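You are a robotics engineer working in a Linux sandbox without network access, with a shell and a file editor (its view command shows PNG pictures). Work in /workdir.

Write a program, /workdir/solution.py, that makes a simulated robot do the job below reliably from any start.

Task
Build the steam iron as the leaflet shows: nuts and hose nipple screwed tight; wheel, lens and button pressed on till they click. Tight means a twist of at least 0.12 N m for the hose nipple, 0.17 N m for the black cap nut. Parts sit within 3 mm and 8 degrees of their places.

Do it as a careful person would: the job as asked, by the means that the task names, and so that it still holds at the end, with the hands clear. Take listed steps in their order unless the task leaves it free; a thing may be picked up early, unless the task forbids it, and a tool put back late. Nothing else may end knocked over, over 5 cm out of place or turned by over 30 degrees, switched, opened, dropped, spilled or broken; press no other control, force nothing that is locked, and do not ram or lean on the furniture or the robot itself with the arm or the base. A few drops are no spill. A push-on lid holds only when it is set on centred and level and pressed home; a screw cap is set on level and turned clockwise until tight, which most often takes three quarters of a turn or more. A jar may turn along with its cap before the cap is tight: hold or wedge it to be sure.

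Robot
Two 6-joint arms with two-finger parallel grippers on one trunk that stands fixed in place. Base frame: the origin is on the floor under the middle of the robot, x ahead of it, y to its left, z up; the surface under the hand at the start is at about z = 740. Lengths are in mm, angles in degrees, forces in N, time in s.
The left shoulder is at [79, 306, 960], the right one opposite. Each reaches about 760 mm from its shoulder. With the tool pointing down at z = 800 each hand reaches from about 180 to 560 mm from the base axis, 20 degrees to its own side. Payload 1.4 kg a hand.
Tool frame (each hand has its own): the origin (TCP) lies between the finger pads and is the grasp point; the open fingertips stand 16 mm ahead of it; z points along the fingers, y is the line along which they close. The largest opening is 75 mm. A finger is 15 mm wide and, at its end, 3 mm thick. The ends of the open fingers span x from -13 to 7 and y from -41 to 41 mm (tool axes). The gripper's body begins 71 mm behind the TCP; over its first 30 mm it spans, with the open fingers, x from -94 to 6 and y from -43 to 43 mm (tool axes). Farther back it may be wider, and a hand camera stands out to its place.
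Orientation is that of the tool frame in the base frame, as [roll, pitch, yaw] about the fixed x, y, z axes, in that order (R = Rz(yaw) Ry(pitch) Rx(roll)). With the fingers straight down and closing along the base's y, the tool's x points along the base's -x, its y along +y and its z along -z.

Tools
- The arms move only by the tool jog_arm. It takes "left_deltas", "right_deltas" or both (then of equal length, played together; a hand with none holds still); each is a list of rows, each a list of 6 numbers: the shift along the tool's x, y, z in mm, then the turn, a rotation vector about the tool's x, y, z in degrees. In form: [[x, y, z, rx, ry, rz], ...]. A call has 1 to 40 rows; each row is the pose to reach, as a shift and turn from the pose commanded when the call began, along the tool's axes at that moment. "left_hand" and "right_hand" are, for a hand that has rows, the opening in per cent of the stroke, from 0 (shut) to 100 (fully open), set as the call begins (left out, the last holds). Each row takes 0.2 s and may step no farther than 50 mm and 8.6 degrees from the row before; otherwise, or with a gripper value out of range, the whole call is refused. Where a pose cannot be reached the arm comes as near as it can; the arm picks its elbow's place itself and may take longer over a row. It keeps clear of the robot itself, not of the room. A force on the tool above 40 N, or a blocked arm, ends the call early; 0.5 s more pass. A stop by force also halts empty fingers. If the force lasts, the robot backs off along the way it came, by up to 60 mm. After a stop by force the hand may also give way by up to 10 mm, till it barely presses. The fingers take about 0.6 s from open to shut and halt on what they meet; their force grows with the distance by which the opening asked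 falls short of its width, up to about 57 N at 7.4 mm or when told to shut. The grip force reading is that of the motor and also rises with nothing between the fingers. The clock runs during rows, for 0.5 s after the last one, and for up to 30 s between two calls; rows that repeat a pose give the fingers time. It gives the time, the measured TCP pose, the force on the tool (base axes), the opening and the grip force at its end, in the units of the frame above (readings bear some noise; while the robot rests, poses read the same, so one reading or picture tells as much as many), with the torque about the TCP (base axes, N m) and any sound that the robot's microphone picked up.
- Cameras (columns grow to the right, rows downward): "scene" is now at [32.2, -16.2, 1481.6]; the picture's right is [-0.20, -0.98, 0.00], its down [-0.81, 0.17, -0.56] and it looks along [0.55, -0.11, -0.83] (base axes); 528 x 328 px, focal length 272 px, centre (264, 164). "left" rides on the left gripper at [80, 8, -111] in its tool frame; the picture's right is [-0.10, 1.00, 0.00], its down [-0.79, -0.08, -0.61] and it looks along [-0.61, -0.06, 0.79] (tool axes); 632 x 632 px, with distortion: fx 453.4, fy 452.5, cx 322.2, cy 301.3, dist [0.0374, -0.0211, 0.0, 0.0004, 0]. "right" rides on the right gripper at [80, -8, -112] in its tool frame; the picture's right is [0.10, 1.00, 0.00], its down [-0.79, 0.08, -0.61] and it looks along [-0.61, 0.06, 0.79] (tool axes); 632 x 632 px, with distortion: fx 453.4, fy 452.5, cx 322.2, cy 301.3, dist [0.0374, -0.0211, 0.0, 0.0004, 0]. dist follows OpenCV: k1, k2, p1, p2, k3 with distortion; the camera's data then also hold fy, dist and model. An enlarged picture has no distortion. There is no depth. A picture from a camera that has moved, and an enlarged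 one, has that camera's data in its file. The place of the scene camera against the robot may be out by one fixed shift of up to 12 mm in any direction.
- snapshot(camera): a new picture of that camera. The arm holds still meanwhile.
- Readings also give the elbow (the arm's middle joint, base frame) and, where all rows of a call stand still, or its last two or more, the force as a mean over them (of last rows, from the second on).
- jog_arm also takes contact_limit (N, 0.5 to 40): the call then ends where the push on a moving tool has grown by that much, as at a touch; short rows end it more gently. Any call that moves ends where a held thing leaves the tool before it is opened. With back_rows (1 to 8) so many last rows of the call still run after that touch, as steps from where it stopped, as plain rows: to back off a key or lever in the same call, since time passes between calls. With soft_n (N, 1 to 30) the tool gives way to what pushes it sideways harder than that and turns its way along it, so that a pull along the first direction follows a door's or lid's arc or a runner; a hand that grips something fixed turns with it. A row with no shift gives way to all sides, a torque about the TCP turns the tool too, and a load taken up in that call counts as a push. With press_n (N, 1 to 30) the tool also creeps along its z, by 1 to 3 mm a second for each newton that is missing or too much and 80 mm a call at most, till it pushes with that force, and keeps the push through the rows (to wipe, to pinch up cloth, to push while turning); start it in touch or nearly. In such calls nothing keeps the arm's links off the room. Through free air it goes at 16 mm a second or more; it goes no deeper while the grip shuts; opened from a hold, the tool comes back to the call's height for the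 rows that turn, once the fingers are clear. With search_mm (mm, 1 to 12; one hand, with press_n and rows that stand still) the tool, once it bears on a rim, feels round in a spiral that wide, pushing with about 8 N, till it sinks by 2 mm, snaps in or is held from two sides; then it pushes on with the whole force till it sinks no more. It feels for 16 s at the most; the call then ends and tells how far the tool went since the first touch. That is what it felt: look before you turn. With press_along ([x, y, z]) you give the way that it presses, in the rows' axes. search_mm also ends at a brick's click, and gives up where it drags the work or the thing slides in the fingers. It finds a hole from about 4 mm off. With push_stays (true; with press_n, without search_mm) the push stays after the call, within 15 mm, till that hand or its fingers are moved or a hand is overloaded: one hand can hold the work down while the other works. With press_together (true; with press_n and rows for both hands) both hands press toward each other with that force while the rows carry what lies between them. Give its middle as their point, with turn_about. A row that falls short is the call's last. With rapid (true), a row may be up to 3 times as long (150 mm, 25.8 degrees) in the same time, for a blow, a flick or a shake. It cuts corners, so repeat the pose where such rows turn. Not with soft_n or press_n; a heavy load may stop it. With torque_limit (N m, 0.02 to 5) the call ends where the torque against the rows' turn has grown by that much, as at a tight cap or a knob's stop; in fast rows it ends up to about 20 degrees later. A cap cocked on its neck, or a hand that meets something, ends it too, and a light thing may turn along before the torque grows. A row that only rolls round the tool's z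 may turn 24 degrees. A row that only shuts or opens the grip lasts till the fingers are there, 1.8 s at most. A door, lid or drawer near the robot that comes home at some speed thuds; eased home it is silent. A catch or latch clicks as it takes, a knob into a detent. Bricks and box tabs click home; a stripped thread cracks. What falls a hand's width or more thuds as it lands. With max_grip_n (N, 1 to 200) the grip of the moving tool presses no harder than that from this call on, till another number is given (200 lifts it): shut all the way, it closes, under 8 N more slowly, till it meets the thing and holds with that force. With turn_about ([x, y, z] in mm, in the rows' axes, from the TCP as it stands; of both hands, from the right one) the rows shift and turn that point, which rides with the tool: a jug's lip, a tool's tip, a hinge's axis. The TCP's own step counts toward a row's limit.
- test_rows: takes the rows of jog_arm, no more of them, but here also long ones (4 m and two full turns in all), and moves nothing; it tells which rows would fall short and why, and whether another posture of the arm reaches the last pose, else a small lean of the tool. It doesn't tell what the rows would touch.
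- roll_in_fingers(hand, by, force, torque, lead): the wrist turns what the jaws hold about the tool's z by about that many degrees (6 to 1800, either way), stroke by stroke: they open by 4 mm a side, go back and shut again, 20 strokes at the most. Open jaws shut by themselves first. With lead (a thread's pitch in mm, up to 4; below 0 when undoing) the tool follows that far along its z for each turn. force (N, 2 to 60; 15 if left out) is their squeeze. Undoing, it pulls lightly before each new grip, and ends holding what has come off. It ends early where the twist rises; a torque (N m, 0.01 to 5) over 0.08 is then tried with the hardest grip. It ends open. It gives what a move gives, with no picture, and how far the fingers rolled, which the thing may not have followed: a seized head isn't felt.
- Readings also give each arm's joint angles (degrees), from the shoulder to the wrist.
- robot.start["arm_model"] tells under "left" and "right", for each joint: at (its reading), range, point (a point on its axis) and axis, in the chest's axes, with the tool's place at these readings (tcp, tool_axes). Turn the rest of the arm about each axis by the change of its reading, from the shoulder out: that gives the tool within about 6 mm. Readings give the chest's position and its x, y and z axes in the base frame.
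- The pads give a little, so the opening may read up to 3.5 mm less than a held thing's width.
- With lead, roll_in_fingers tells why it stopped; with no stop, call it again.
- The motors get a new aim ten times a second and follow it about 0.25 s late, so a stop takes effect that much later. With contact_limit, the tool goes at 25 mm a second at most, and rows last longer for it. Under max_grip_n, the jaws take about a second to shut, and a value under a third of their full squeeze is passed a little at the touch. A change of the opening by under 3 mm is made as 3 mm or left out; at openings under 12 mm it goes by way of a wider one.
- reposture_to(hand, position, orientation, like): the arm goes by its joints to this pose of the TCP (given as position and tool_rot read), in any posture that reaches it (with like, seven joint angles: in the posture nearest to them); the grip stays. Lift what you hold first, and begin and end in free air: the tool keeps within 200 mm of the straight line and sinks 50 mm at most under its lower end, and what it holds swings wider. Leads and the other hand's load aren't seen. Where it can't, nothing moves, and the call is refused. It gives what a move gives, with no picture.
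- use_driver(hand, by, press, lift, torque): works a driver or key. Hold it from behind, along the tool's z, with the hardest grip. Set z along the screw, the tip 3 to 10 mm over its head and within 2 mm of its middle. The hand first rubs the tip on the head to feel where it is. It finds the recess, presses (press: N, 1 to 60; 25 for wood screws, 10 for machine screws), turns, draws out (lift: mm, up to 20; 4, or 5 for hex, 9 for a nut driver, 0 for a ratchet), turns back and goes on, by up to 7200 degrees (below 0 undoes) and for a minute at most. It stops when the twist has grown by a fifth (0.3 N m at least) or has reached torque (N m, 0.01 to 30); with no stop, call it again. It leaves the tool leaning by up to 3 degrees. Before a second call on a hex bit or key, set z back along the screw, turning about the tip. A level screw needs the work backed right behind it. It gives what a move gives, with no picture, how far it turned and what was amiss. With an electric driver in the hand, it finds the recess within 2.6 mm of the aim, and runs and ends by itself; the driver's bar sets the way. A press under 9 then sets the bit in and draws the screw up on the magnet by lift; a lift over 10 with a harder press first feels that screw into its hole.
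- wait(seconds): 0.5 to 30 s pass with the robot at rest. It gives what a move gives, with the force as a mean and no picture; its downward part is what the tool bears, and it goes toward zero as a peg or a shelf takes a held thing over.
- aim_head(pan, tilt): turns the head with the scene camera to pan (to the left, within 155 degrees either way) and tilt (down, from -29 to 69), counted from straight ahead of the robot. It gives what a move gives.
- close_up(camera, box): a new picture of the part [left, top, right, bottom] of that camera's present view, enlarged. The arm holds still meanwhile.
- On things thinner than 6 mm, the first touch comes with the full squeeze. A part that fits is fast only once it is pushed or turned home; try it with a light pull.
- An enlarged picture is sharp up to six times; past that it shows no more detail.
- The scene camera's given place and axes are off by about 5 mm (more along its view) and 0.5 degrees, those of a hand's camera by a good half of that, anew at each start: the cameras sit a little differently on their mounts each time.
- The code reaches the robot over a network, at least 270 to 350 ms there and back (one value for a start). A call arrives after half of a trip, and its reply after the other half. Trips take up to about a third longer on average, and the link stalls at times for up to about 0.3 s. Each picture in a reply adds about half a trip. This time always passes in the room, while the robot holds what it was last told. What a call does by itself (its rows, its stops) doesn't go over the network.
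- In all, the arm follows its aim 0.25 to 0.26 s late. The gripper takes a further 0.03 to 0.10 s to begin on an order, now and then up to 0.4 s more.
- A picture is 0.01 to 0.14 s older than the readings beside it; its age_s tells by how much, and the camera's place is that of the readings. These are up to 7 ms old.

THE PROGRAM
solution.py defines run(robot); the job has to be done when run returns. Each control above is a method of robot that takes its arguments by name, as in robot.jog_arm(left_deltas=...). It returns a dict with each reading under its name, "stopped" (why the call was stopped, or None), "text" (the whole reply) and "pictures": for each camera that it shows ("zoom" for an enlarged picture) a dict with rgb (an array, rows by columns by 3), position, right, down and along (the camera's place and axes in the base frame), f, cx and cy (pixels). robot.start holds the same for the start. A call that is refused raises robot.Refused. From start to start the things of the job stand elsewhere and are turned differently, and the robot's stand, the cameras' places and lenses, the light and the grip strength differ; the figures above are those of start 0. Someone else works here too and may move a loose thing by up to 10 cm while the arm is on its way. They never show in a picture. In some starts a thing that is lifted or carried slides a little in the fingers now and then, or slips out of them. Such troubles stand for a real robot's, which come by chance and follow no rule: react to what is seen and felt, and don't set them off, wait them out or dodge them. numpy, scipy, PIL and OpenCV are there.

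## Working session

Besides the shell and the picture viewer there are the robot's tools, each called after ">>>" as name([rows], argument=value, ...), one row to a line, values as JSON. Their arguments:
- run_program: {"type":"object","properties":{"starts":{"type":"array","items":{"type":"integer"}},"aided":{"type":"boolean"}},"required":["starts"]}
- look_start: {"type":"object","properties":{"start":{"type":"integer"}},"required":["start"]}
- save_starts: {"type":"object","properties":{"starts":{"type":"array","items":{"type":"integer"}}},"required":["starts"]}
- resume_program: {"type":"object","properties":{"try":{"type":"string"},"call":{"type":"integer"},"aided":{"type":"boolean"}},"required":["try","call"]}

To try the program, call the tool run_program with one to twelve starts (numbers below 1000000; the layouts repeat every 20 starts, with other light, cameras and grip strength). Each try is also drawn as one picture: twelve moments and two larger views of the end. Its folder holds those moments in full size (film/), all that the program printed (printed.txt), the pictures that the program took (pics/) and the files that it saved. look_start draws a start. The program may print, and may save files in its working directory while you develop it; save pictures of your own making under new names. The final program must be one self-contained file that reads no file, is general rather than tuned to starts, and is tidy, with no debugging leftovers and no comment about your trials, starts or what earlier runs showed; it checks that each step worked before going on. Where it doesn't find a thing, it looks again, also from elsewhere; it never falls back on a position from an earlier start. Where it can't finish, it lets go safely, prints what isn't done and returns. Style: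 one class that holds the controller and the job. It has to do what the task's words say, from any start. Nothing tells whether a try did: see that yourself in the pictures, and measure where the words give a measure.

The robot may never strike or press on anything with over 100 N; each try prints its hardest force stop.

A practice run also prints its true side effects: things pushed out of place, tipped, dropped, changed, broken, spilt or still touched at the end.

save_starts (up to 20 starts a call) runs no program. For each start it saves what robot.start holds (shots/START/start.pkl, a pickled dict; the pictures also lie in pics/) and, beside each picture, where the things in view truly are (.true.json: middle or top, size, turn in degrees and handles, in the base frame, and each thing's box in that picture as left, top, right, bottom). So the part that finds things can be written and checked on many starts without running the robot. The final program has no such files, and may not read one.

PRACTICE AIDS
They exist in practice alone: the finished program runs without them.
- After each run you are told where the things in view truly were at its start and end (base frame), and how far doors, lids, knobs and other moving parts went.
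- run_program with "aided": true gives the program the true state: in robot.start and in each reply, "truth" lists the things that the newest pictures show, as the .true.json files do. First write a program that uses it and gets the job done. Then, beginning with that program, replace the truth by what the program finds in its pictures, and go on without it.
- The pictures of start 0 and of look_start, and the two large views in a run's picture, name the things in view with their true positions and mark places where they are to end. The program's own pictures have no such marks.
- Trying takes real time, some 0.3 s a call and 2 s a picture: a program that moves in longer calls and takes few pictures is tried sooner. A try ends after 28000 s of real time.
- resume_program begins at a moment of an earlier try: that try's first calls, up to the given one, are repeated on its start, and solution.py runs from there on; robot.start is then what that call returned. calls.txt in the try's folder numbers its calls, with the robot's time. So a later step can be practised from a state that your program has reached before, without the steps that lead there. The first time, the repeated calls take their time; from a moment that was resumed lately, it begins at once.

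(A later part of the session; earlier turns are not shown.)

```bash
cd /workdir && cat src/c_vision.py src/g_plan.py
```

```text
# ----------------------------------------------------------------------------- fitting shapes to pictures

def world_pose(frames, name):
    """frames maps a name to (parent, pose in the parent); the base frame is None."""
    if name is None:
        return np.eye(4)
    parent, T = frames[name]
    return world_pose(frames, parent) @ T


def lineage(frames, name):
    return [] if name is None else [name] + lineage(frames, frames[name][0])


def make_view(picture, frame):
    """An undistorted picture with its colour gradients; frame names its camera."""
    f, centre = np.array([picture['f'], picture.get('fy', picture['f'])]), np.array([picture['cx'], picture['cy']]) - 0.5
    image = np.asarray(picture['rgb'], np.float32)
    if 'dist' in picture:
        lens = np.array([[f[0], 0, centre[0]], [0, f[1], centre[1]], [0, 0, 1]])
        maps = cv2.initUndistortRectifyMap(lens, np.asarray(picture['dist'], float), None, lens, image.shape[1::-1], cv2.CV_32FC2)
        image = sample(image, maps[0])
    image = cv2.GaussianBlur(image, (0, 0), 1.0)
    gx, gy = (cv2.Sobel(image, cv2.CV_32F, dx, 1 - dx, scale=1 / 8) for dx in (1, 0))
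    noise = float(np.median(np.sqrt((gx * gx).sum(2))))
    return {'frame': frame, 'image': image, 'gx': gx, 'gy': gy, 'floor': max(3.0 * noise, 0.8), 'f': f, 'centre': centre,
            'size': np.array(image.shape[1::-1])}


def project(view, camera, points):
    local = (np.asarray(points, float) - camera[:3, 3]) @ camera[:3, :3]
    return view['centre'] + view['f'] * local[..., :2] / np.maximum(local[..., 2:], 1e-3), local


def sample(image, uv):
    return cv2.remap(image, uv[..., 0].astype(np.float32), uv[..., 1].astype(np.float32), cv2.INTER_LINEAR,
                     borderMode=cv2.BORDER_REPLICATE)


def outline_of(shape, eye):
    """Points and directions of a shape's creases and of its contours as seen from eye."""
    points, directions = [shape['points']], [shape['directions']]
    for T, (r0, z0), (r1, z1) in shape['cones']:
        e = (eye - T[:3, 3]) @ T[:3, :3]
        cosine = (r0 + (r1 - r0) / (z1 - z0) * (e[2] - z0)) / max(np.hypot(e[0], e[1]), 1e-6)
        if abs(cosine) < 1:
            for angle in np.arctan2(e[1], e[0]) + np.array([-1, 1]) * np.arccos(cosine):
                c, s = np.cos(angle), np.sin(angle)
                p, d = line_samples(*apply(T, [(r0 * c, r0 * s, z0), (r1 * c, r1 * s, z1)]))
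                points.append(p)
                directions.append(d)
    return np.vstack(points), np.vstack(directions)


def blocked(shape, eye, points, margin):
    """Which points lie behind one of the shape's convex solids, these grown by margin."""
    hidden = np.zeros(len(points), bool)
    rays = points - eye
    for normals, offsets, centre, radius in shape['solids']:
        along = np.clip(rays @ (centre - eye) / (rays * rays).sum(1), 0, 1)
        near = np.flatnonzero(~hidden & (np.linalg.norm(eye + along[:, None] * rays - centre, axis=1) < radius + margin))
        if len(near) and (normals @ eye + offsets).max() > margin:
            slope = rays[near] @ normals.T
            t = (margin - offsets - normals @ eye) / np.where(np.abs(slope) < 1e-9, 1e-9, slope)
            hidden[near] = np.where(slope < 0, t, 0).max(1).clip(0) < np.where(slope >= 0, t, 1).min(1).clip(None, 1)
    return hidden


def hidden_points(frames, shapes, eye, points, own=None):
    """Which world points the bodies hide from eye; what may shift against own hides a little more."""
    hidden = np.zeros(len(points), bool)
    for name, shape in shapes.items():
        back = inverse(world_pose(frames, name))
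        together = own is not None and lineage(frames, name)[-1] == lineage(frames, own)[-1]
        margin = -0.15 if together else shape['margin']
        hidden[~hidden] = blocked(shape, apply(back, eye), apply(back, points[~hidden]), margin)
    return hidden


def model_edges(frames, shapes, view, name, spacing=5.0):
    """The visible edge samples of a body, thinned out: their points and directions in its own frame."""
    camera, T = world_pose(frames, view['frame']), world_pose(frames, name)
    points, directions = outline_of(shapes[name], apply(inverse(T), camera[:3, 3]))
    uv, local = project(view, camera, apply(T, points))
    keep = np.flatnonzero((local[:, 2] > 20) & (uv > 4).all(1) & (uv < view['size'] - 5).all(1))
    keep = keep[~hidden_points(frames, shapes, camera[:3, 3], apply(T, points[keep]), name)]
    step = project(view, camera, apply(T, points[keep] + 0.1 * directions[keep]))[0] - uv[keep]
    travelled = np.cumsum(np.minimum(np.linalg.norm(np.diff(uv[keep], axis=0, prepend=0), axis=1), spacing))
    first = np.diff(travelled // spacing, prepend=-1) > 0
    keep = keep[first & (np.linalg.norm(step, axis=1) * local[keep, 2] > 0.03 * view['f'][0])]
    return points[keep], directions[keep]


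def edge_geometry(frames, view, name, points, directions):
    """Pixels, pixel normals, world points and the pixel shift along the normal for each mm that a point moves."""
    camera, T = world_pose(frames, view['frame']), world_pose(frames, name)
    world = apply(T, points)
    uv, local = project(view, camera, world)
    tangent = unit(project(view, camera, apply(T, points + 0.1 * directions))[0] - uv)
    normal = np.c_[-tangent[:, 1], tangent[:, 0]]
    scaled = normal * view['f'] / local[:, 2:]
    lever = np.c_[scaled, -(scaled * local[:, :2]).sum(1) / local[:, 2]] @ camera[:3, :3].T
    return uv, normal, world, lever


def edge_candidates(view, uv, normal, reach):
    """Offsets along each normal at which the picture has an edge of that direction, and how clear it is (0 to 1)."""
    steps = np.arange(-reach - 1.0, reach + 2.0)
    tangent = np.c_[normal[:, 1], -normal[:, 0]]
    line = uv[:, None] + steps[None, :, None] * normal[:, None]
    gx, gy = (sum(sample(view[g], line + k * tangent[:, None]) for k in (-1.5, 0, 1.5)) / 3 for g in ('gx', 'gy'))
    across, along = (np.linalg.norm(gx * v[:, None, None, 0] + gy * v[:, None, None, 1], axis=2)
                     for v in (normal, tangent))
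    before, here, after = across[:, :-2], across[:, 1:-1], across[:, 2:]
    peak = (here > before) & (here >= after) & (here > view['floor']) & (along[:, 1:-1] < 0.5 * here)
    offsets = steps[1:-1] + np.where(peak, 0.5 * (before - after) / np.minimum(before - 2 * here + after, -1e-6), 0)
    return offsets, peak * (here - view['floor']) / (here + 2.0 * view['floor'])


def edge_maps(view):
    """Half-size maps of how clear an edge is, for eight directions of its normal."""
    if 'maps' not in view:
        gx, gy = (cv2.resize(view[g], None, fx=0.5, fy=0.5, interpolation=cv2.INTER_AREA) for g in ('gx', 'gy'))
        xx, xy, yy = (gx * gx).sum(2), (gx * gy).sum(2), (gy * gy).sum(2)
        strength = np.sqrt(xx + yy)
        clear = np.clip(strength - 0.7 * view['floor'], 0, None) / (strength + 2.0 * view['floor'])
        direction = np.arctan2(2 * xy, xx - yy)
        maps = [clear * np.clip(np.cos(direction - k * np.pi / 4), 0, 1) ** 4 for k in range(8)]
        view['maps'] = [cv2.GaussianBlur(m, (0, 0), 0.8) - 0.7 * cv2.GaussianBlur(m, (0, 0), 4.0) for m in maps]
    return view['maps']


def best_shift(view, uv, normal, reach, spins, growths):
    """Shifts, spins and scales the samples till they lie best on edges; gives the score and the pixels moved so."""
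    r = int(reach / 2) + 1
    pad = 2 * r + 90
    maps = [np.pad(m, pad) for m in edge_maps(view)]
    stride = len(uv) // 400 + 1
    middle, best = uv.mean(0), (-np.inf, uv)
    distance = np.hypot(*np.mgrid[-r:r + 1, -r:r + 1]) / r
    for spin, growth in itertools.product(spins, growths):
        moved = middle + (1 + growth) * (uv - middle) @ turn(2, spin)[:2, :2].T
        bins = np.round((np.arctan2(normal[:, 1], normal[:, 0]) + spin) * 8 / np.pi).astype(int) % 8
        score = np.zeros((2 * r + 1, 2 * r + 1), np.float32)
        for k, (u, v) in zip(bins[::stride], np.round((moved[::stride] - 0.5) / 2).astype(int) + pad):
            score += maps[k][v - r:v + r + 1, u - r:u + r + 1]
        score *= (1 - 0.2 * distance ** 2) / len(bins[::stride])
        v, u = np.unravel_index(score.argmax(), score.shape)
        if score[v, u] > best[0]:
            best = (score[v, u], moved + 2.0 * np.array([u - r, v - r]))
    return best


def edge_jacobian(frames, free, view, name, world, lever):
    """How the samples move along their normals with the twists of the free frames."""
    J = np.zeros((len(world), 6 * len(free)))
    for k, frame in enumerate(free):
        sign = (frame in lineage(frames, name)) - (frame in lineage(frames, view['frame']))
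        if sign:
            T = world_pose(frames, frame)
            J[:, 6 * k:6 * k + 6] = sign * np.c_[lever @ T[:3, :3], np.cross(world - T[:3, 3], lever) @ T[:3, :3]]
    return J


def spread(*sizes):
    """A covariance from three spreads in mm and three in degrees."""
    return np.diag(np.r_[sizes[:3], np.radians(sizes[3:])] ** 2 + 1e-10)


# The widths within which an edge counts, in pixels and in mm, narrowing from round to round.
ROUNDS = ((6.0, 0.8), (3.5, 0.5), (2.0, 0.2), (1.2, 0.08))


def fit(frames, shapes, sights, free, searches=()):
    """Moves the free frames so that the bodies' edges lie on those of the pictures.

    sights lists (view, body); free maps a frame to the covariance of its present pose, in its own axes;
    searches lists (view, bodies) that are first matched as a whole, one after the other, as far as they are unsure.
    Gives the new frames, the share and number of samples on an edge for each sight, and the new covariances.
    """
    start, frames = frames, dict(frames)
    prior = block_diag(*(np.linalg.inv(doubt) for doubt in free.values()))
    state, doubt = np.zeros(len(prior)), np.linalg.inv(prior)

    def solve(rows):
        H, g = prior, -prior @ state
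        for J, target, weight in rows:
            H = H + J.T @ (J * weight[:, None])
            g = g + J.T @ (target * weight)
        return np.linalg.solve(H, g), np.linalg.inv(H)

    def advance(step):
        state[:] += step
        for k, frame in enumerate(free):
            frames[frame] = (start[frame][0], start[frame][1] @ twist_pose(state[6 * k:6 * k + 6]))

    def linearise(view, name, edges):
        uv, normal, world, lever = edge_geometry(frames, view, name, *edges)
        return uv, normal, edge_jacobian(frames, free, view, name, world, lever), np.linalg.norm(lever, axis=1)

    goals = {}
    for view, names in searches:
        seen = [(name, model_edges(frames, shapes, view, name)) for name in names]
        if sum(len(edges[0]) for _, edges in seen) <= 12:
            continue
        uv, normal, J, _ = map(np.concatenate, zip(*(linearise(view, name, edges) for name, edges in seen)))
        arm = uv - uv.mean(0)
        plane = np.c_[normal, arm[:, 0] * normal[:, 1] - arm[:, 1] * normal[:, 0], (arm * normal).sum(1)]
        moves = np.linalg.solve(plane.T @ plane + np.diag([1, 1, 1e4, 1e4]), plane.T @ J)
        unsure = 3 * np.sqrt(np.diag(moves @ doubt @ moves.T))
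        steps = np.arange(-6, 7) / np.linalg.norm(arm, axis=1).max() * 4
        score, moved = best_shift(view, uv, normal, np.clip(unsure[:2].max(), 8, 130),
                                  steps[np.abs(steps) <= unsure[2]], steps[np.abs(steps) <= min(0.8 * unsure[3], 0.15)])
        if score < 0.05:
            continue
        for (name, edges), goal in zip(seen, np.split(moved, np.cumsum([len(edges[0]) for _, edges in seen]))):
            goals[id(view), name] = (view, name, edges, goal, min(20 / len(uv), 0.5) / (1 if len(names) == 1 else 10))
        for _ in range(2):
            rows = []
            for seen_in, name, edges, goal, weight in goals.values():
                uv, normal, J, scale = linearise(seen_in, name, edges)
                rows.append((J, ((goal - uv) * normal).sum(1), weight / (9 + scale ** 2)))
            step, doubt = solve(rows)
            advance(step)

    for pixels, mm in ROUNDS:
        seen = [model_edges(frames, shapes, view, name) for view, name in sights]
        for _ in range(4):
            found = []
            for (view, name), edges in zip(sights, seen):
                uv, normal, J, scale = linearise(view, name, edges)
                width = np.hypot(pixels, mm * scale)
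                candidates = edge_candidates(view, uv, normal, int(2.5 * width.max()) + 2) if len(uv) else (J, J)
                found.append((J, *candidates, width, scale))
            step = np.zeros(len(state))
            for _ in range(3):
                rows, support = [], []
                for J, offsets, clarity, width, scale in found:
                    match = clarity * np.exp(-0.5 * ((offsets - (J @ step)[:, None]) / width[:, None]) ** 2)
                    total = match.sum(1)
                    share = total / (total + 0.12)
                    target = (match * offsets).sum(1) / np.maximum(total, 1e-9)
                    rows.append((J, target, share / (0.4 * width ** 2 + (0.2 * scale) ** 2)))
                    support.append((float(share.mean()) if len(share) else 0.0, len(share)))
                step, doubt = solve(rows)
            advance(step)
            if all(np.abs(J @ step / width).max(initial=0) < 0.3 for J, _, _, width, _ in found):
                break
    return frames, support, {frame: doubt[6 * k:6 * k + 6, 6 * k:6 * k + 6] for k, frame in enumerate(free)}


def share_found(frames, sights, support, body):
    """How much of the outline of a body, with all that it bears, lies on edges in the picture that shows it best."""
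    totals = {}
    for (view, name), (share, count) in zip(sights, support):
        if body in lineage(frames, name):
            totals[id(view)] = totals.get(id(view), 0) + np.array([share * count, count])
    return max((found / count for found, count in totals.values() if count > 14), default=0.0)


# ----------------------------------------------------------------------------- the job and the ways to hold its parts

IRON = 'soleplate'

# In the leaflet's order: part, its seat on the soleplate, the height at which its foot meets its guide, how it ends.
STEPS = (
    ('element', (0, 0, SOLE_TOP), PAD_TOP, 'lay'),
    ('plate', (0, 0, PAD_TOP), STUD_TOP, 'slide'),
    ('fuse', (FUSE_X, 0, PAD_TOP), PLATE_TOP, 'push'),
    ('thermostat', (0, 0, PAD_TOP), PLATE_TOP, 'lay'),
    ('spacer', (-STUD_X, 0, PLATE_TOP), STUD_TOP, 'slide'),
    ('spacer', (STUD_X, 0, PLATE_TOP), STUD_TOP, 'slide'),
    ('cover', (0, 0, STRIP_TOP - 45.3), STUD_TOP - 33, 'slide'),
    ('wheel', (0, 0, STRIP_TOP + 1), PAD_TOP + 45, 'snap'),
    ('lens', (LENS_X, 0, STRIP_TOP), STRIP_TOP + 6, 'snap'),
    ('nipple', (*STUB, STRIP_TOP), STRIP_TOP + 9.2, 'screw'),
    ('post', (-STUD_X, 0, STRIP_TOP), STUD_TOP, 'slide'),
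    ('post', (STUD_X, 0, STRIP_TOP), STUD_TOP, 'slide'),
    ('handle', (0, 0, POST_TOP), STUD_TOP, 'slide'),
    ('washer', (-STUD_X, 0, HANDLE_TOP), STUD_TOP, 'slide'),
    ('washer', (STUD_X, 0, HANDLE_TOP), STUD_TOP, 'slide'),
    ('nut', (-STUD_X, 0, HANDLE_TOP + 2.8), STUD_TOP, 'screw'),
    ('nut', (STUD_X, 0, HANDLE_TOP + 2.8), STUD_TOP, 'screw'),
    ('button', (BUTTON_X, 0, HANDLE_TOP), HANDLE_TOP + 6, 'snap'),
)
KINDS = [step[0] for step in STEPS]
TIGHT = {'nipple': 0.12, 'nut': 0.17}

# The parts whose seat moves with another part than the soleplate.
GUIDES = {'fuse': 'plate', 'thermostat': 'plate', 'wheel': 'thermostat', 'lens': 'cover', 'nipple': 'cover', 'button': 'handle'}

# Where a part is gripped: x, y and the height of the fingertips; the tool's yaws in the part's frame; the width held.
GRIPS = {
    'soleplate': [((x, 0, z), range(0, 360, 15), 5.8) for x in (-STUD_X, STUD_X) for z in (70, 100, 131)],
    'element': [((68, 21, 11), (90,), 15.8), ((68, -21, 11), (-90,), 15.8), ((68, 0, 5), (0, 180), 66)],
    'plate': [((x, 0, 2), (0, 180), 51.7) for x in (-32, 0, 32)],
    'cover': [((x, 0, 37.5), (0, 180), 37.7) for x in (-25, 0, 25)] + [((*STUB, 46.5), (-78, -64, -50, 102, 116, 130), 7.7)],
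    'handle': [((x, 0, 6), (0, 180), 27.8) for x in (-25, 0, 25)],
    'fuse': [((0, 0, 11), (0,), 11.6)],
    'thermostat': [((0, 0, 26), (0,), 9), ((0, 0, 38), (0,), 6)],
    'spacer': [((0, 0, 5), (0,), 16)],
    'wheel': [((0, 0, 4), (0,), 31)],
    'lens': [((0, 0, 3), (0,), 14)],
    'nipple': [((0, 0, 2.5), (0,), 20.2)],
    'post': [((0, 0, 20), (0,), 16.9)],
    'washer': [((0, 0, -3), (0,), 18.6)],
    'nut': [((0, 0, 3), (0,), 22.4)],
    'button': [((0, 0, 3), (0,), 15.4)],
}
TILTS = (0, -13, 13, 24, 35, 44, 50, 55)
PAD = np.array([0.0, 0.0, 9.0])
WORKROOM = make_shape(hulls=[cuboid((-120, 100), (-60, 60), (0, 220))])
ROBOT = make_shape(hulls=[cuboid((100, 172), (-450, 450), (TABLE, 925))])


def kind_of(name):
    return name.split()[0]


@functools.lru_cache(None)
def holds(kind):
    """The tool poses in a part's frame by which it can be held: with widths, costs and whether they hold it firmly."""
    found = []
    for ((x, y, z), yaws, width), tilt in itertools.product(GRIPS[kind], TILTS):
        for yaw in np.radians(yaws):
            T = tool_pose((0, 0, 0), yaw, np.radians(tilt)) @ pose(-PAD)
            tip = apply(T, gripper_shape(0)['skin'][:8])[:, 2].min()
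            cost, firm = (tilt / 20) ** 2 + (width < 8) + 5 * (width > 60), abs(y) < 25
            if kind == IRON:
                cost, firm = cost + 8 * np.cos(yaw) ** 2 + z / 60, abs(np.cos(yaw)) < 0.4 and z < 120
            elif not firm:
                cost += 12 * abs(np.sin(yaw - np.radians(116)))
            elif kind != 'element':
                cost += abs(x) / 50
            found.append((pose((x, y, z - tip)) @ T, width, cost + 4 * (not firm), firm))
    return [np.array(column) for column in zip(*found)]


# The hold by which the element's loop points straight ahead, and where a part lies when the loop draws it.
RAKE = np.abs(holds('element')[0][:, 0, 2] + np.sin(np.radians(44))).argmin()
LOOP_X, LOOP_SLACK = -40.5, 11.3


def spins(kind):
    """The turns about its axis that leave a part the same."""
    return np.array([level((0, 0, 0), yaw) for yaw in np.radians([0] if kind in LONG else range(0, 360, 15))])


def solid_world(bodies):
    """Joins (shape, pose) pairs to one shape in their common frame."""
    solids = [(normals @ T[:3, :3].T, offsets - normals @ T[:3, :3].T @ T[:3, 3], apply(T, centre), radius)
              for shape, T in bodies for normals, offsets, centre, radius in shape['solids']]
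    return {'skin': np.vstack([apply(T, shape['skin']) for shape, T in bodies]), 'solids': solids}


def distance(solids, points, limit):
    """How far points stay outside of convex solids, up to limit; negative within them."""
    if len(points):
        centres, radii = (np.array([solid[k] for solid in solids]) for k in (2, 3))
        near = cdist(centres, points) < radii[:, None] + limit
        for k in np.flatnonzero(near.any(1)):
            limit = min(limit, (points[near[k]] @ solids[k][0].T + solids[k][1]).max(1).min())
    return limit


def clearance(shape, T, world, limit):
    points, skin = apply(T, shape['skin']), world['skin']
    skin = skin[((skin > points.min(0) - limit) & (skin < points.max(0) + limit)).all(1)]
    return distance(world['solids'], points, distance(shape['solids'], apply(inverse(T), skin), limit))


def crowding(T, width, world, floor):
    """What it costs to have the gripper this near to other things and its body this near to the floor."""
    shape = gripper_shape(round(width))
    if apply(T, shape['skin'][shape['skin'][:, 2] < -30])[:, 2].min() < floor + 10:
        return np.inf
    room = clearance(shape, T, world, 6.0)
    return np.inf if room < 0.8 else 3 * (1 - room / 6) ** 2


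def opening_for(width, room):
    return min(width + 2 * room, 75.0)


@functools.lru_cache(None)
def seatings(index):
    """For a step, by hold and spin: the tool's pose on the soleplate, the cost, and the height of letting go."""
    kind, seat, entry, ending = STEPS[index]
    world = solid_world([(SHAPES[IRON], np.eye(4))] + [(SHAPES[step[0]], pose(step[1])) for step in STEPS[:index]])
    grips, widths, _, firm = holds(kind)
    tools = pose(seat) @ spins(kind) @ grips[:, None]
    costs, drops = np.full(tools.shape[:2], np.inf), np.zeros(tools.shape[:2])
    for k in np.ndindex(costs.shape):
        for drop in (0, 5, 10, 20, 30, 42) if ending == 'slide' else (0,):
            if firm[k[0]] and drop / 12 < costs[k] and drop <= max(entry - seat[2] - 7, 0):
                cost = drop / 12 + crowding(lifted(tools[k], drop), opening_for(widths[k[0]], 3), world, 0)
                if cost < costs[k]:
                    costs[k], drops[k] = cost, drop
    return tools, costs, drops


def carried_doubt(grip, doubt):
    """A covariance about the pads, in the tool's axes, as one of the part that is held by this grip."""
    R, p = grip[:3, :3], apply(grip, PAD)
    move = np.block([[R, np.cross(p, R.T).T], [np.zeros((3, 3)), R]])
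    return move @ doubt @ move.T


def longest_run(flags):
    """The slice of the longest stretch of true flags."""
    edges = np.flatnonzero(np.diff(np.r_[0, flags, 0])).reshape(-1, 2)
    return slice(*max(edges, key=np.ptp, default=(0, 0)))
```

```bash
cd /workdir && cat src/f_survey.py src/z_dev.py mk.sh
```

```text
# ----------------------------------------------------------------------------- finding the parts from above

MAP_X, MAP_Y = (150.0, 900.0), (-720.0, 720.0)
LONG = ('soleplate', 'cover', 'plate', 'handle', 'element')

# Ranges of log(red / green), log(blue / green) and log brightness, counted from those of the bench.
COLOURS = {
    'table': ((-0.06, 0.06), (-0.06, 0.08), (-1.0, 0.5)),
    'tray': ((-0.15, 0.06), (0.25, 0.6), (-0.7, 0.6)),
    'steel': ((0.14, 0.28), (0.03, 0.18), (-0.4, 0.9)),
    'white': ((0.12, 0.32), (-0.02, 0.17), (0.5, 2.0)),
    'dark': ((0.12, 0.3), (0.05, 0.24), (-3.0, -0.3)),
    'black': ((-0.08, 0.26), (0.08, 0.45), (-3.0, -0.8)),
    'red': ((1.05, 3.0), (-0.4, 0.5), (-1.5, 0.6)),
    'brown': ((0.55, 1.0), (-0.16, 0.12), (-1.0, 0.2)),
    'copper': ((0.52, 0.8), (-0.4, -0.12), (-0.6, 0.7)),
    'cork': ((0.4, 0.54), (-0.42, -0.22), (-0.3, 0.7)),
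    'yellow': ((0.3, 0.6), (-3.5, -1.1), (-0.35, 0.8)),
    'brass': ((0.15, 0.75), (-3.0, -0.5), (-2.0, -0.4)),
    'green': ((-0.8, -0.3), (-0.5, -0.12), (-1.3, 0.3)),
}


def spots(xs, ys, z):
    return cuboid(xs, ys, (z,))


def halo(r, height):
    """Points beside a round part that is seen from the side of -x."""
    points = circle(r + 3.5, 0, 12)
    points[points[:, 0] > 1, 2] = height
    return np.vstack([points, spots((0,), (-r - 3.5, r + 3.5), height / 2)])


def hull_halo(z):
    return raised(hull_outline(-127, 96, 101, (23, 36, 47, 55, 60, 63, 64, 64, 63, 61, 25)), z)


# Where each part shows which colour; the first colour is the one that is sought.
SWATCHES = {
    'soleplate': {'steel': np.vstack([spots((-25, 0, 25, 50, 80), (-44, 44), 13), spots((-102, -90, 83), (0,), 13),
                                      spots((-70,), (-26, 26), 13)]), 'ground': hull_halo(6)},
    'cover': {'dark': spots((-60, -25, 20, 35, 60, 72), (-14, 14), 45), 'ground': hull_halo(20),
              'steel': np.vstack([spots((-45, -20), (-32, 32), 35), spots((5, 25, 45), (40,), 35), spots((-97, -90), (0,), 35)])},
    'plate': {'dark': np.vstack([spots((-53, -26, 0, 26, 53), (-21, 21), 8), spots((20, 26, 32), (0,), 8)]),
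              'ground': np.vstack([spots((-50, 0, 50), (-33, 33), 4), spots((-64, 64), (-20, 20), 4), spots((0, FUSE_X), (0,), 6)])},
    'handle': {'cork': spots((-81, -60, -30, 0, 30, 62), (-8, 8), 22),
               'ground': np.vstack([spots((-70, -10, 50), (-24, 24), 11), spots((-96, 78), (-8, 8), 11)])},
    'element': {'copper': np.vstack([spots((-40, -10, 20, 45), (-28, 28), 6), spots((-62,), (-19, 19), 6), [(-70, 0, 6)]]),
                'white': spots((68,), (-29, -10, 10, 29), 19), 'ground': spots((-30, 0, 30), (-40, -15, 15, 40), 2)},
    'thermostat': {'green': np.array([(-12, 0, 12), (-9, 8, 12), (-9, -8, 12), (-8, 0, 19), (0, 9, 19), (0, -9, 19)]),
                   'ground': halo(12.5, 19)},
    'wheel': {'steel': circle(6, 14, 6), 'dark': circle(12.5, 14, 8), 'ground': halo(15.5, 13)},
    'post': {'black': cuboid((-7,), (-4, 4), (6, 18, 30, 39)), 'dark': circle(6, 45, 6), 'ground': halo(8.5, 45)},
    'nut': {'dark': np.vstack([circle(7, 18, 6), [(0, 0, 18)]]), 'black': spots((-10,), (-4, 4), 7), 'ground': halo(11.2, 16)},
    'nipple': {'brass': np.vstack([circle(7.5, 12, 6), [(-10, 0, 6), (-5, 0, 18)]]), 'ground': halo(10.2, 29)},
    'spacer': {'white': circle(5.8, 15.5, 8), 'ground': halo(8, 15.5)},
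    'lens': {'yellow': circle(3.5, 13, 6), 'ground': halo(7, 12)},
    'button': {'red': circle(4, 13, 6), 'ground': halo(7.7, 12)},
    'fuse': {'brown': cuboid((-5.3,), (-2, 2), (8, 12)), 'steel': circle(2, 21, 4), 'ground': halo(6, 21)},
    'washer': {'steel': circle(6.5, 2.6, 10), 'ground': circle(14, 0, 12)},
}


def camera_pose(picture):
    u, _, v = np.linalg.svd(np.c_[picture['right'], picture['down'], picture['along']])
    return pose(picture['position'], u @ v)


def map_points(rows, columns, z=TRAY_FLOOR):
    return np.stack(np.broadcast_arrays(MAP_X[1] - rows, MAP_Y[1] - columns, z), -1)


def table_map(pictures):
    """Joins head pictures to one that looks straight down, a pixel to a mm at the trays' floor, and gives its camera."""
    eye = camera_pose(pictures[0])[:3, 3]
    floor = map_points(*np.mgrid[:MAP_X[1] - MAP_X[0], :MAP_Y[1] - MAP_Y[0]])
    total, weights = np.zeros(floor.shape, np.float32), np.full(floor.shape[:2], 1e-6, np.float32)
    for picture in pictures:
        local = apply(inverse(camera_pose(picture)), floor)
        uv = local[..., :2] / local[..., 2:] * picture['f'] + [picture['cx'] - 0.5, picture['cy'] - 0.5]
        weight = np.minimum(uv, picture['rgb'].shape[1::-1] - uv - 1).min(2).clip(0, 30)
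        total += weight[..., None] * sample(np.asarray(picture['rgb'], np.float32), uv)
        weights += weight
    return ({'rgb': total / weights[..., None], 'f': eye[2] - TRAY_FLOOR, 'cx': MAP_Y[1] - eye[1] + 0.5,
             'cy': MAP_X[1] - eye[0] + 0.5}, pose(eye, np.array([[0, -1, 0], [-1, 0, 0], [0, 0, -1.0]])))


def colour_maps(image):
    """How well each pixel fits each colour, from 0 to 1."""
    logs = np.log(image + 4)
    tone = np.dstack([logs[..., 0] - logs[..., 1], logs[..., 2] - logs[..., 1], logs.mean(2)])
    tone -= np.median(tone[(tone[..., 0] < -0.1) & (tone[..., 1] < tone[..., 0] + 0.33) & (tone[..., 2] > 3)], 0)

    def match(ranges):
        miss = [np.maximum(np.maximum(low - tone[..., k], tone[..., k] - high), 0) / soft
                for k, ((low, high), soft) in enumerate(zip(ranges, (0.04, 0.05, 0.12)))]
        return np.exp(-sum(m * m for m in miss))

    def smooth(values):
        return cv2.GaussianBlur(cv2.resize(values, None, fx=0.1, fy=0.1, interpolation=cv2.INTER_AREA), (0, 0), 2.5)

    ground = np.maximum(match(COLOURS['table']), match(COLOURS['tray']))
    tone[..., 2] -= cv2.resize(smooth(ground * (tone[..., 2] - 0.05)) / (smooth(ground) + 0.02), ground.shape[::-1])
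    maps = {name: match(ranges) for name, ranges in COLOURS.items()}
    return dict(maps, ground=np.maximum(maps['table'], maps['tray']))


def likely_poses(view, camera, colours, kind, z, allowed, count):
    """The best poses, with their scores, at which a part's swatches lie on their colours."""
    swatches = SWATCHES[kind]
    key, points = next(iter(swatches.items()))
    stride, size = (4, 41) if kind in LONG else (1, 7)
    near = cv2.blur(colours[key] * allowed, (size * (2 if kind == 'element' else 1),) * 2) > 0.08
    rows, columns = (stride * k for k in np.nonzero((near & allowed)[::stride, ::stride]))
    if not len(rows):
        return []
    eye = camera[:3, 3]
    places = eye + (map_points(rows, columns) - eye) * (eye[2] - z - points[0, 2]) / (eye[2] - TRAY_FLOOR)
    places[:, 2] = z
    away = np.arctan2(places[:, 1] - eye[1], places[:, 0] - eye[0])
    yaws = [np.full(len(places), a) for a in np.radians(np.arange(0, 360, 6))] if kind in LONG else [away]
    scores = np.ones((len(yaws), len(places)))
    for score, yaw in zip(scores, yaws):
        for colour, points in swatches.items():
            keep = np.flatnonzero(score > 0.15)
            turned = np.exp(1j * yaw[keep])[:, None] * (points[:, 0] + 1j * points[:, 1])
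            world = places[keep, None] + np.stack(np.broadcast_arrays(turned.real, turned.imag, points[:, 2]), -1)
            uv = project(view, camera, world)[0].round().astype(int).clip(0, np.array(allowed.shape[::-1]) - 1)
            score[keep] *= 0.05 + 0.95 * colours[colour][uv[..., 1], uv[..., 0]].mean(1)
    found = []
    while len(found) < count and scores.max() > 0.15:
        k, i = np.unravel_index(scores.argmax(), scores.shape)
        found.append((scores[k, i], level(places[i], yaws[k][i])))
        alike = np.abs(wrap(np.array(yaws) - yaws[k][i])) < 1.0
        scores[alike & (np.linalg.norm(places - places[i], axis=1) < (40 if kind in LONG else 15))] = 0
    return found


def refined(view, camera, kind, T, score, fitted):
    """Fits a part, with what is fitted to it, to the map; gives the score with the edges' say, and the pose."""
    frames = {'map': (None, camera), kind: (None, T), **{name: (kind, place) for name, place in fitted.items()}}
    shapes = {name: SHAPES[kind_of(name)] for name in [kind, *fitted]}
    sights, doubt = [(view, name) for name in shapes], spread(5, 5, 0, 0, 0, 4) if kind in LONG else spread(3, 3, 0, 0, 0, 0)
    frames, support, _ = fit(frames, shapes, sights, {kind: doubt}, [(view, list(shapes))])
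    shares, counts = np.transpose(support)
    return score * (shares @ counts) / max(counts.sum(), 1), frames[kind][1]


def lies_on(mask, points):
    rows, columns = (np.array([MAP_X[1], MAP_Y[1]]) - points[:, :2]).astype(int).T
    return 0 <= min(rows.min(), columns.min()) and rows.max() < len(mask) and columns.max() < mask.shape[1] and mask[rows, columns].all()


def cover_up(mask, view, camera, T, shape):
    """Clears the pixels that a body takes up."""
    outline = cv2.convexHull(project(view, camera, apply(T, shape['skin']))[0].astype(np.float32))
    cv2.fillConvexPoly(mask, outline.round().astype(np.int32), 0)


def blobs(mask, closing, least):
    """The outlines of the large patches of a mask."""
    mask = cv2.morphologyEx(mask.astype(np.uint8), cv2.MORPH_OPEN, np.ones((3, 3), np.uint8))
    mask = cv2.morphologyEx(mask, cv2.MORPH_CLOSE, np.ones((closing, closing), np.uint8))
    outlines = cv2.findContours(mask, cv2.RETR_EXTERNAL, cv2.CHAIN_APPROX_NONE)[0]
    return [outline[:, 0] for outline in outlines if cv2.contourArea(outline) > least]


TRAY = make_shape(hulls=[cuboid((s * 152, s * 160), (-133, 133), (0, 16)) for s in (1, -1)]
                  + [cuboid((-160, 160), (s * 125, s * 133), (0, 16)) for s in (1, -1)])
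RIB_HEIGHT = 8.0
RIB = make_shape(hulls=[cuboid((-12, 12), (-4, 4), (-RIB_HEIGHT, 0))])
LEAFLET = make_shape(hulls=[np.vstack([spots((0, 193), (-215, 215), 0), spots((96,), (-215, 215), 266)])])


def find_trays(colours, eye):
    """The trays' poses, with x along their longer side."""
    poses = []
    for outline in blobs(colours['tray'] > 0.6, 5, 35000):
        corners = map_points(*cv2.boxPoints(cv2.minAreaRect(outline)).T[::-1])
        corners = eye + (corners - eye) * (eye[2] - TRAY_RIM + 4) / (eye[2] - TRAY_FLOOR)
        side = max(corners[1] - corners[0], corners[2] - corners[1], key=np.linalg.norm)
        poses.append(level([*corners.mean(0)[:2], TABLE], np.arctan2(side[1], side[0])))
    return poses


def near_edge(outline):
    """The middle and the direction, away from the robot, of a patch's edge on the robot's side."""
    lowest = np.zeros(outline[:, 0].max() + 1)
    np.maximum.at(lowest, outline[:, 0], outline[:, 1])
    columns = np.flatnonzero(lowest > np.median(lowest[lowest > 0]) - 45)
    points = map_points(lowest[columns], columns)[:, :2]
    dx, dy, x, y = cv2.fitLine(points.astype(np.float32), cv2.DIST_WELSCH, 0, 0.01, 0.01).ravel()
    middle = np.mean(points[[0, -1], 1])
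    return level((x + (middle - y) * dx / dy, middle, TABLE), np.arctan(-dx / dy))


# ---- development only
import pickle, time, traceback
np.set_printoptions(precision=2, suppress=True, linewidth=220)


_make_view, _fit = make_view, fit
LAST = {}


def make_view(picture, frame):
    return dict(_make_view(picture, frame), source={k: v for k, v in picture.items() if k != 'rgb'})


def fit(frames, shapes, sights, free, searches=()):
    LAST.update(frames=frames, sights=sights, free=free, searches=searches, time=time.time())
    return _fit(frames, shapes, sights, free, searches)


class Dev(IronBuilder):
    pictures = 0
    count = 0
    calls = 0

    def __init__(self, robot):
        self.file = open('log.txt', 'w')
        super().__init__(robot)

    def log(self, *words):
        def show(w):
            if isinstance(w, np.ndarray) and w.shape == (6,):
                return str(np.r_[w[:3], np.degrees(w[3:])])
            return '%.2f' % w if isinstance(w, float) else str(w)
        print('%6.1f c%d' % (self.reading['clock'], self.calls), *map(show, words), file=self.file, flush=True)
        if words[0] in ('check', 'stroke') or words[:2] == ('hover', 'cover'):
            self.truth()

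    known = None

    def truth(self):
        things = self.known['things'] if isinstance(self.known, dict) else self.known or []
        for sole in [t for t in things if t['name'] == 'soleplate']:
            back = inverse(level(sole['centre'], np.radians(sole['yaw'])))
            words = ['%s %s z%s t%s y%s' % (t['name'].split()[-1], apply(back, t['centre'])[:2].round(1), [z - 740 for z in t['foot_top_z']], t.get('tilt'), t['yaw'])
                     for t in things if t is not sole and (np.abs(apply(back, t['centre'])[:2]) < (110, 55)).all()]
            self.log('   truth', sole['centre'], sole['yaw'], ' | '.join(words))

    def call(self, tool, **arguments):
        reply = super().call(tool, **arguments)
        self.calls += 1
        if reply.get('truth'):
            self.known = reply['truth']
        for picture in reply.get('pictures', {}).values():
            picture['index'] = self.pictures
            self.pictures += 1
        if 'left_position' in reply:
            text = [l for l in reply['text'].split('\n') if not l.startswith(('stops so far', 'left_', 'right_', 'clock', 'chest', 'head pan', 'left joints allow', 'right joints allow'))]
            if text and TALK:
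                self.log('   text', tool, ' | '.join(text)[:400])
        return reply

    def drive(self, hand, goals, *a, **k):
        reply = super().drive(hand, goals, *a, **k)
        self.log('   drive', hand, len(goals), 'left deg', np.degrees(goals[-1] - self.angles[hand]).round(2).tolist(),
                 'mm', gap(self.read(hand), forward(hand, goals[-1]))[:3], 'F', list(map(float, self.reading[hand + '_ft_force'])), 'w', self.width(hand), 'q', np.degrees(self.angles[hand]).round().astype(int).tolist())
        return reply

    def note(self, hand, frames, shapes, sights, support, shares):
        self.count += 1
        views = list({id(v): v for v, _ in sights}.values())
        tiles, ids, spent = [], [id(v) for v in views], time.time() - LAST['time']
        pickle.dump(dict(frames=LAST['frames'], free=LAST['free'], hand=hand, width=self.width(hand), names=list(self.shapes), fitted=frames,
                         views=[(v['source'], v['frame']) for v in views], sights=[(ids.index(id(v)), n) for v, n in sights],
                         searches=[(ids.index(id(v)), n) for v, n in LAST['searches'] if id(v) in ids]), open('look%03d.pkl' % self.count, 'wb'))
        for view in views:
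            im = np.ascontiguousarray((255 * (view['image'].clip(0, 255) / 255) ** 0.7).astype('u1'))
            for v, name in sights:
                if v is view:
                    edges = model_edges(frames, shapes, view, name)
                    if len(edges[0]):
                        uv, normal, _, _ = edge_geometry(frames, view, name, *edges)
                        o, c = edge_candidates(view, uv, normal, 3)
                        for (u, w), ok in zip(uv, ((np.abs(o) < 1.5) * c).max(1) > 0.05):
                            cv2.circle(im, (int(u * 16), int(w * 16)), 13, (0, 255, 0) if ok else (255, 0, 255), -1, cv2.LINE_AA, 4)
            tiles.append(np.pad(im, ((0, 632 - im.shape[0]), (0, 0), (0, 0))) if im.shape[0] < 632 else im[:632])
        if tiles:
            cv2.imwrite('look%03d.jpg' % self.count, np.hstack(tiles)[..., ::-1], [1, 85])
        self.log('  look %d' % self.count, '%.1fs' % spent, np.array(shares), hand, 'hand moved', gap(self.frames[hand][1], frames[hand][1]),
                 ' '.join('%s%d:%.2f/%d' % (n[:4], [id(x) for x in views].index(id(v)), s, c) for (v, n), (s, c) in zip(sights, support) if c > 8))
        for name in self.carried(hand):
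            self.log('     load moved', gap(frames[hand][1] @ self.frames[name][1], world_pose(frames, name)))

    def choose_station(self):
        t = time.time()
        T = super().choose_station()
        now = self.where(IRON)
        self.log('station', now[:2, 3], np.degrees(yaw_of(now)), '->', T[:2, 3], np.degrees(yaw_of(T)), 'edge', self.edge[0, 3], time.time() - t)
        return T

    def fetch(self, name):
        if FLAT and self.done == 14 and int(self.robot.start['left_position'][0]) % 2 == 0 and not getattr(self, 'flat', 0):
            self.flat = 1
            self.log('FLAT TEST')
            self.relay(name)
        return super().fetch(name)

    def prepare(self):
        if not self.robot.start['clock']:
            return super().prepare()
        import base64, zlib
        state = min((pickle.loads(zlib.decompress(base64.b64decode(x))) for x in STATES),
                    key=lambda state: np.abs(np.array(state['key']) - [self.reading[h + '_position'] for h in SIDE]).max())
        self.__dict__.update(state)
        self.shapes = {name: SHAPES[kind_of(name)] for name in state['names']}
        self.fixtures = [((ROBOT, TRAY, LEAFLET, RIB)[k], T) for k, T in state['fix']]
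        self.known = None
        self.log('resumed', np.array(state['key']) - [self.reading[h + '_position'] for h in SIDE])

    def begin(self):
        index = self.done
        if getattr(self, 'saved', None) != self.calls:
            self.saved = self.calls
            state = {k: v for k, v in self.__dict__.items() if k not in ('robot', 'file', 'shapes', 'fixtures', 'views', 'reading')}
            state['names'] = list(self.shapes)
            state['fix'] = [([ROBOT, TRAY, LEAFLET, RIB].index(s) if 0 else [id(x) for x in (ROBOT, TRAY, LEAFLET, RIB)].index(id(s)), T) for s, T in self.fixtures]
            state['views'] = {c: {k: v[k] for k in ('f', 'centre', 'frame', 'size')} for c, v in self.views.items()}
            state['key'] = [list(self.reading[h + '_position']) for h in SIDE]
            pickle.dump(state, open('state_%02d_c%d.pkl' % (index, self.calls), 'wb'))
            if index >= STOP_AT:
                raise KeyError('stop')


TALK, STOP_AT, FLAT = True, 99, False


def run(robot):
    job = Dev(robot)
    try:
        job.build()
    except Exception as trouble:
        job.log(traceback.format_exc())
        print('FAILED at step', job.done, repr(trouble)[:150])
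#!/bin/bash
# ./mk.sh -> dev build ; ./mk.sh final -> clean build
cd /workdir
if [ "$1" = final ]; then cat src/[a-y]_*.py | grep -v '#dev$' > solution.py; else cat src/[a-z]_*.py > solution.py; [ -n "$1" ] && echo "$1" >> solution.py; fi
python3 -c "import ast;ast.parse(open('solution.py').read())" && wc -l solution.py
```

```bash
cd /workdir && for k in wheel lens button fuse; do echo == $k; grep -h "entered $k" runs/01[67]_start*/log.txt | awk '{$1="";$2="";$3="";$4=""; print}' | tr '\n' ';' | cut -c1-1800; echo; done; grep -h " shift " runs/01[67]_start*/log.txt | cut -c1-80 | head -40; cat /tmp/ed.py; cat dev/state.py
```

```text
== wheel
    4.57 [ 0.17 -0.4 4.63 0.17 0.03 0.07];    4.96 [-1.2 -0.41 4.24 -0.13 0.05 -0.06];    4.25 [ 0.01 0.09 4.96 0.09 -0.32 -0.18];    4.17 [-0.17 -0.3 5.06 -0.39 0.33 0.18];    -0.32 [ 0.92 1.43 9.53 0.36 -0.06 -0. ];    -0.53 [-1.65 -1.38 9.75 0.55 -0.09 0.61];    -1.19 [-1.09 0.32 10.39 0.03 -0.01 0.02];    -2.52 [ 0.82 -0.65 11.71 -0.42 -0.58 0.09];    -2.73 [-0.32 -0.29 11.92 -0.48 -0.15 0.08];    -3.14 [-0.16 0.14 12.33 -0.21 -0.44 0.28];    -3.26 [-0.56 -0.13 12.45 -0.19 -0.11 0.19];    -3.41 [ 1.58 0.11 12.57 -1. -0.02 0.49];    4.82 [ 0.83 0.28 4.38 -0. 0.12 0.54];    4.51 [0.72 0.07 4.71 0.38 0.07 0.34];    5.04 [ 0.15 0.82 4.17 0.33 -0.01 0.51];    -0.08 [-0.63 -0.66 9.29 -0.23 0.3 0.2 ];    -0.19 [-0.15 -0.43 9.39 -0.3 -0.05 -0.18];    -0.30 [-0.07 -0.71 9.51 -0.41 -0.16 -0.38];    4.68 [-0.37 -0.98 4.53 -0.56 0.09 0.36];    5.49 [[0.2, 0.8, 1.7]] True;    4.89 [[-1.3, 0.3, 2.3]] True;    4.86 [[-0.1, 0.7, 2.3]] True;    4.02 [[-1.5, 0.1, 3.2]] True;    2.37 [[9.4, 1.8, 4.8]] False;    4.73 [[-0.5, 0.6, 2.5]] True;    3.90 [[-2.0, 0.2, 3.3]] True;    4.68 [[-0.7, 0.5, 2.5]] True;    4.89 [[-0.0, 0.6, 2.3]] True;    4.86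 [[-1.0, 1.4, 2.3]] True;

== lens
    4.08 [ 0.32 -0.08 3.92 -0.29 -0.1 0.01];    5.18 [ 0.51 0.55 2.83 -0.07 0.11 0.08];    4.49 [-0. -0.2 3.51 -0.34 0.22 0.09];    5.05 [ 0.13 -0.02 2.95 -0.22 -0.18 -0.12];    5.66 [ 0.42 0.26 2.33 0.04 -0.07 -0.03];    4.51 [ 0.45 0.16 3.53 -1. 0.74 0.4 ];    4.85 [ 0.38 -0.02 3.15 -0.34 -0.34 -0.61];    2.04 [ 1.01 -0.29 5.96 -0.52 -0.37 -0.08];    3.01 [ 0.84 0.14 4.99 -0.21 0.02 -0.09];    5.86 [[0.1, -0.0, 0.1]] True;    5.64 [[0.2, -0.0, 0.4]] True;    5.84 [[-0.0, 0.2, 0.2]] True;    5.54 [[0.1, -0.3, 0.5]] True;    5.85 [[-0.0, 0.0, 0.1]] True;    6.29 [[-0.4, 0.9, -0.3]] True;    6.94 [[-0.4, 0.1, -0.9]] True;    5.48 [[0.2, -0.1, 0.5]] True;    5.82 [[-0.2, -0.0, 0.2]] True;

== button
    4.43 [ 0.37 0.35 3.57 -0.44 0.27 -0.47];    6.11 [ 0.72 1.51 1.9 -0.2 -0.13 0.22];    4.94 [ 0.31 0.18 3.06 -0.12 -0.08 -0.08];    4.01 [ 0.38 -0.11 3.99 -0.19 -0.3 0.19];    5.44 [ 0.43 -0.02 2.54 -0.59 0.3 0.18];    4.78 [ 0.33 0.36 3.21 -0.34 0.26 -0.12];    4.92 [ 0.45 -0.18 3.07 -0.59 0.44 -0.14];    4.93 [[0.2, -0.0, 1.1]] True;    5.63 [[-0.1, 0.1, 0.4]] True;    5.24 [[0.1, 0.3, 0.8]] True;    5.57 [[0.3, 0.1, 0.4]] True;    5.02 [[0.1, -0.3, 1.0]] True;    5.75 [[0.3, 0.4, 0.3]] True;    5.94 [[0.4, 0.1, 0.1]] True;    4.87 [[0.3, -0.1, 1.1]] True;

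== fuse
    -1.00 [ 0.44 -4.76 10.87 -0.2 -1.35 -0.22];    -0.70 [ 1.68 -5.12 10.68 -0.83 -0.7 0.01];    0.37 [ 1.31 -0.73 9.68 -0.16 0.41 -0.3 ];    5.51 [ 0.56 -0.46 4.44 0.12 -0.3 0.01];    3.37 [ 0.03 0.22 6.64 0.38 -0.1 -0.07];    4.77 [ 0.43 -0.08 5.25 0.8 0.1 -0.07];    5.61 [ 0.42 0.57 4.38 0.08 -0.17 0.07];    3.51 [ 0.09 0.08 6.5 0.62 0.07 -0.11];    3.90 [ 0.09 -0.01 6.1 0.38 0.16 0.09];    7.47 [-0.31 0.61 2.51 0.32 0.19 0. ];    0.72 [-0.03 -0.19 9.27 0.48 -0.14 -0.44];    5.20 [ 0.35 -0.01 4.79 0.58 -0.41 -0.17];    2.02 [ 0.23 0.23 7.97 0.49 -0.3 0.11];    5.61 [ 0.32 0.49 4.38 0.26 -0.58 -0.04];    4.70 [ 0.39 0.42 5.3 0.45 -0.19 -0.03];    3.07 [-0.16 0.3 6.93 0.06 -0.22 0.15];    7.60 [[-0.5, 0.0, 0.4]] False;    2.05 [[-0.4, -0.1, 5.9]] False;    5.74 [[-0.2, 0.6, 2.3]] False;    2.82 [[-0.2, -0.4, 5.2]] False;    3.17 [[0.1, -0.1, 4.8]] False;    3.71 [[-0.7, 0.6, 4.3]] False;    4.56 [[-0.5, -0.1, 3.4]] False;    1.01 [[1.6, 4.0, 7.0]] False;    0.59 [[1.7, 2.8, 7.4]] False;    2.21 [[-0.2, -0.1, 5.8]] False;    0.58 [[1.3, 1.9, 7.4]] False;    0.88 [[0.2, 0.9, 7.1]] False;    2.24 [[0.5, -0.1, 5.8]] False;    1.26 [[0.4, -0.5, 6.7]] False;    0.18 [[2.1, 4.8, 7.8]] False;    0.21 [[1.9, 3.6, 7.8]] False;    0.31 [[1.3, 3.7, 7.7]] False;    0.97 [[-0.1, 1.0, 7.0]] False;    1.98 [[-0.2, 0.0, 6.0]] False;    -4.00 [[-6.0, 6.5, 12.0]] False;    -5.08 [[-5.5, 3.5, 13.1]] False;    -3.61 [[-6.4, 4.4, 11.6]] False;    -5.45 [[-6.2, 5.3, 13.5]] False;    -5.39 [[-6.7, 4.8, 13.4]] False;    -3.31 [[-6.3, 2.6, 11.3]] False;    -5.88 [[-0.6, 20.3, 13.9]] False;    1.45 [[2.3, 9.7, 6.6]] False;    -0.49 [[-6.5, 3.0, 8.5]] False;    -2.80 [[-7.1, 4.4, 10.8]] False;    -0.56 [[-6.5, 3.1, 8.6]] False;    3.78 [[-0.7, 0.7, 4.2]] False;    2.92 [[-0.2, -0.5, 5.1]]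 False; 

  13.5 c23 shift 4.54 right 582 30
  15.9 c16 shift 4.05 left 6 30
  13.9 c16 shift 6.41 right 54 30
  70.1 c40 shift 6.99 right 77 30
 143.6 c73 shift 3.41 right 582 30
  13.9 c16 shift 4.81 left 78 30
  76.4 c36 shift 3.46 left 6 30
 217.1 c104 shift 3.64 right 582 30
  14.7 c20 shift 5.15 left 6 30
  14.7 c16 shift 4.10 left 582 30
  15.2 c20 shift 4.44 left 6 30
  15.1 c16 shift 5.18 left 6 30
  14.3 c16 shift 4.19 left 582 30
  86.2 c49 shift 3.60 right 594 30
 144.9 c69 shift 3.44 left 582 30
 341.8 c168 shift 3.70 left 6 30
  15.5 c16 shift 4.09 left 582 30
  15.2 c23 shift 6.03 right 18 30
  84.0 c42 shift 3.62 left 6 30
  13.7 c16 shift 4.48 left 54 30
  13.7 c16 shift 5.82 left 630 30
  13.9 c16 shift 6.38 right 54 30
  94.1 c51 shift 4.66 left 6 30
  15.1 c20 shift 5.11 right 54 30
  15.2 c16 shift 3.81 left 6 30
  14.7 c20 shift 3.71 left 6 30
  78.6 c40 shift 3.53 left 582 30
  14.7 c16 shift 4.10 left 6 30
  14.3 c16 shift 4.19 left 582 30
  93.8 c45 shift 3.55 left 582 30
  15.1 c23 shift 6.03 right 18 30
  88.1 c44 shift 3.64 left 6 30
 468.2 c287 shift 3.64 left 6 30
  13.8 c14 shift 5.66 right 654 30
  88.1 c38 shift 3.51 right 582 30
  13.7 c16 shift 4.48 left 54 30
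  79.1 c36 shift 3.52 left 582 30
  15.9 c16 shift 5.25 right 6 30
  83.6 c36 shift 3.48 left 6 30
  15.4 c16 shift 3.76 left 6 30
import re
def sub(path, old, new, count=1):
    s=open(path).read()
    assert s.count(old)>=1, (path, old[:60])
    assert count!=1 or s.count(old)==1, ('many', old[:60])
    open(path,'w').write(s.replace(old,new))
def between(path, start, end, new):
    s=open(path).read(); i=s.index(start); j=s.index(end,i) if end else len(s)
    open(path,'w').write(s[:i]+new+s[j:])
H='/workdir/src/h_robot.py'; G='/workdir/src/g_plan.py'; Z='/workdir/src/z_dev.py'; F='/workdir/src/f_survey.py'; V='/workdir/src/c_vision.py'; A='/workdir/src/a_geom.py'
import sys,pickle,glob; sys.path.insert(0,'/workdir')
import solution as S, numpy as np
def load(run,start,pat):
    f=sorted(glob.glob(f'/workdir/runs/{run:03d}_start{start}/state_{pat}*.pkl'),key=lambda f:int(f.split('_c')[-1][:-4]))[0]
    st=pickle.load(open(f,'rb')); j=S.IronBuilder.__new__(S.IronBuilder); j.__dict__.update(st)
    j.shapes={n:S.SHAPES[S.kind_of(n)] for n in st['names']}
    j.fixtures=[((S.ROBOT,S.TRAY,S.LEAFLET,S.RIB)[k],T) for k,T in st['fix']]
    j.log=lambda *a:print(*a)
    return j
```

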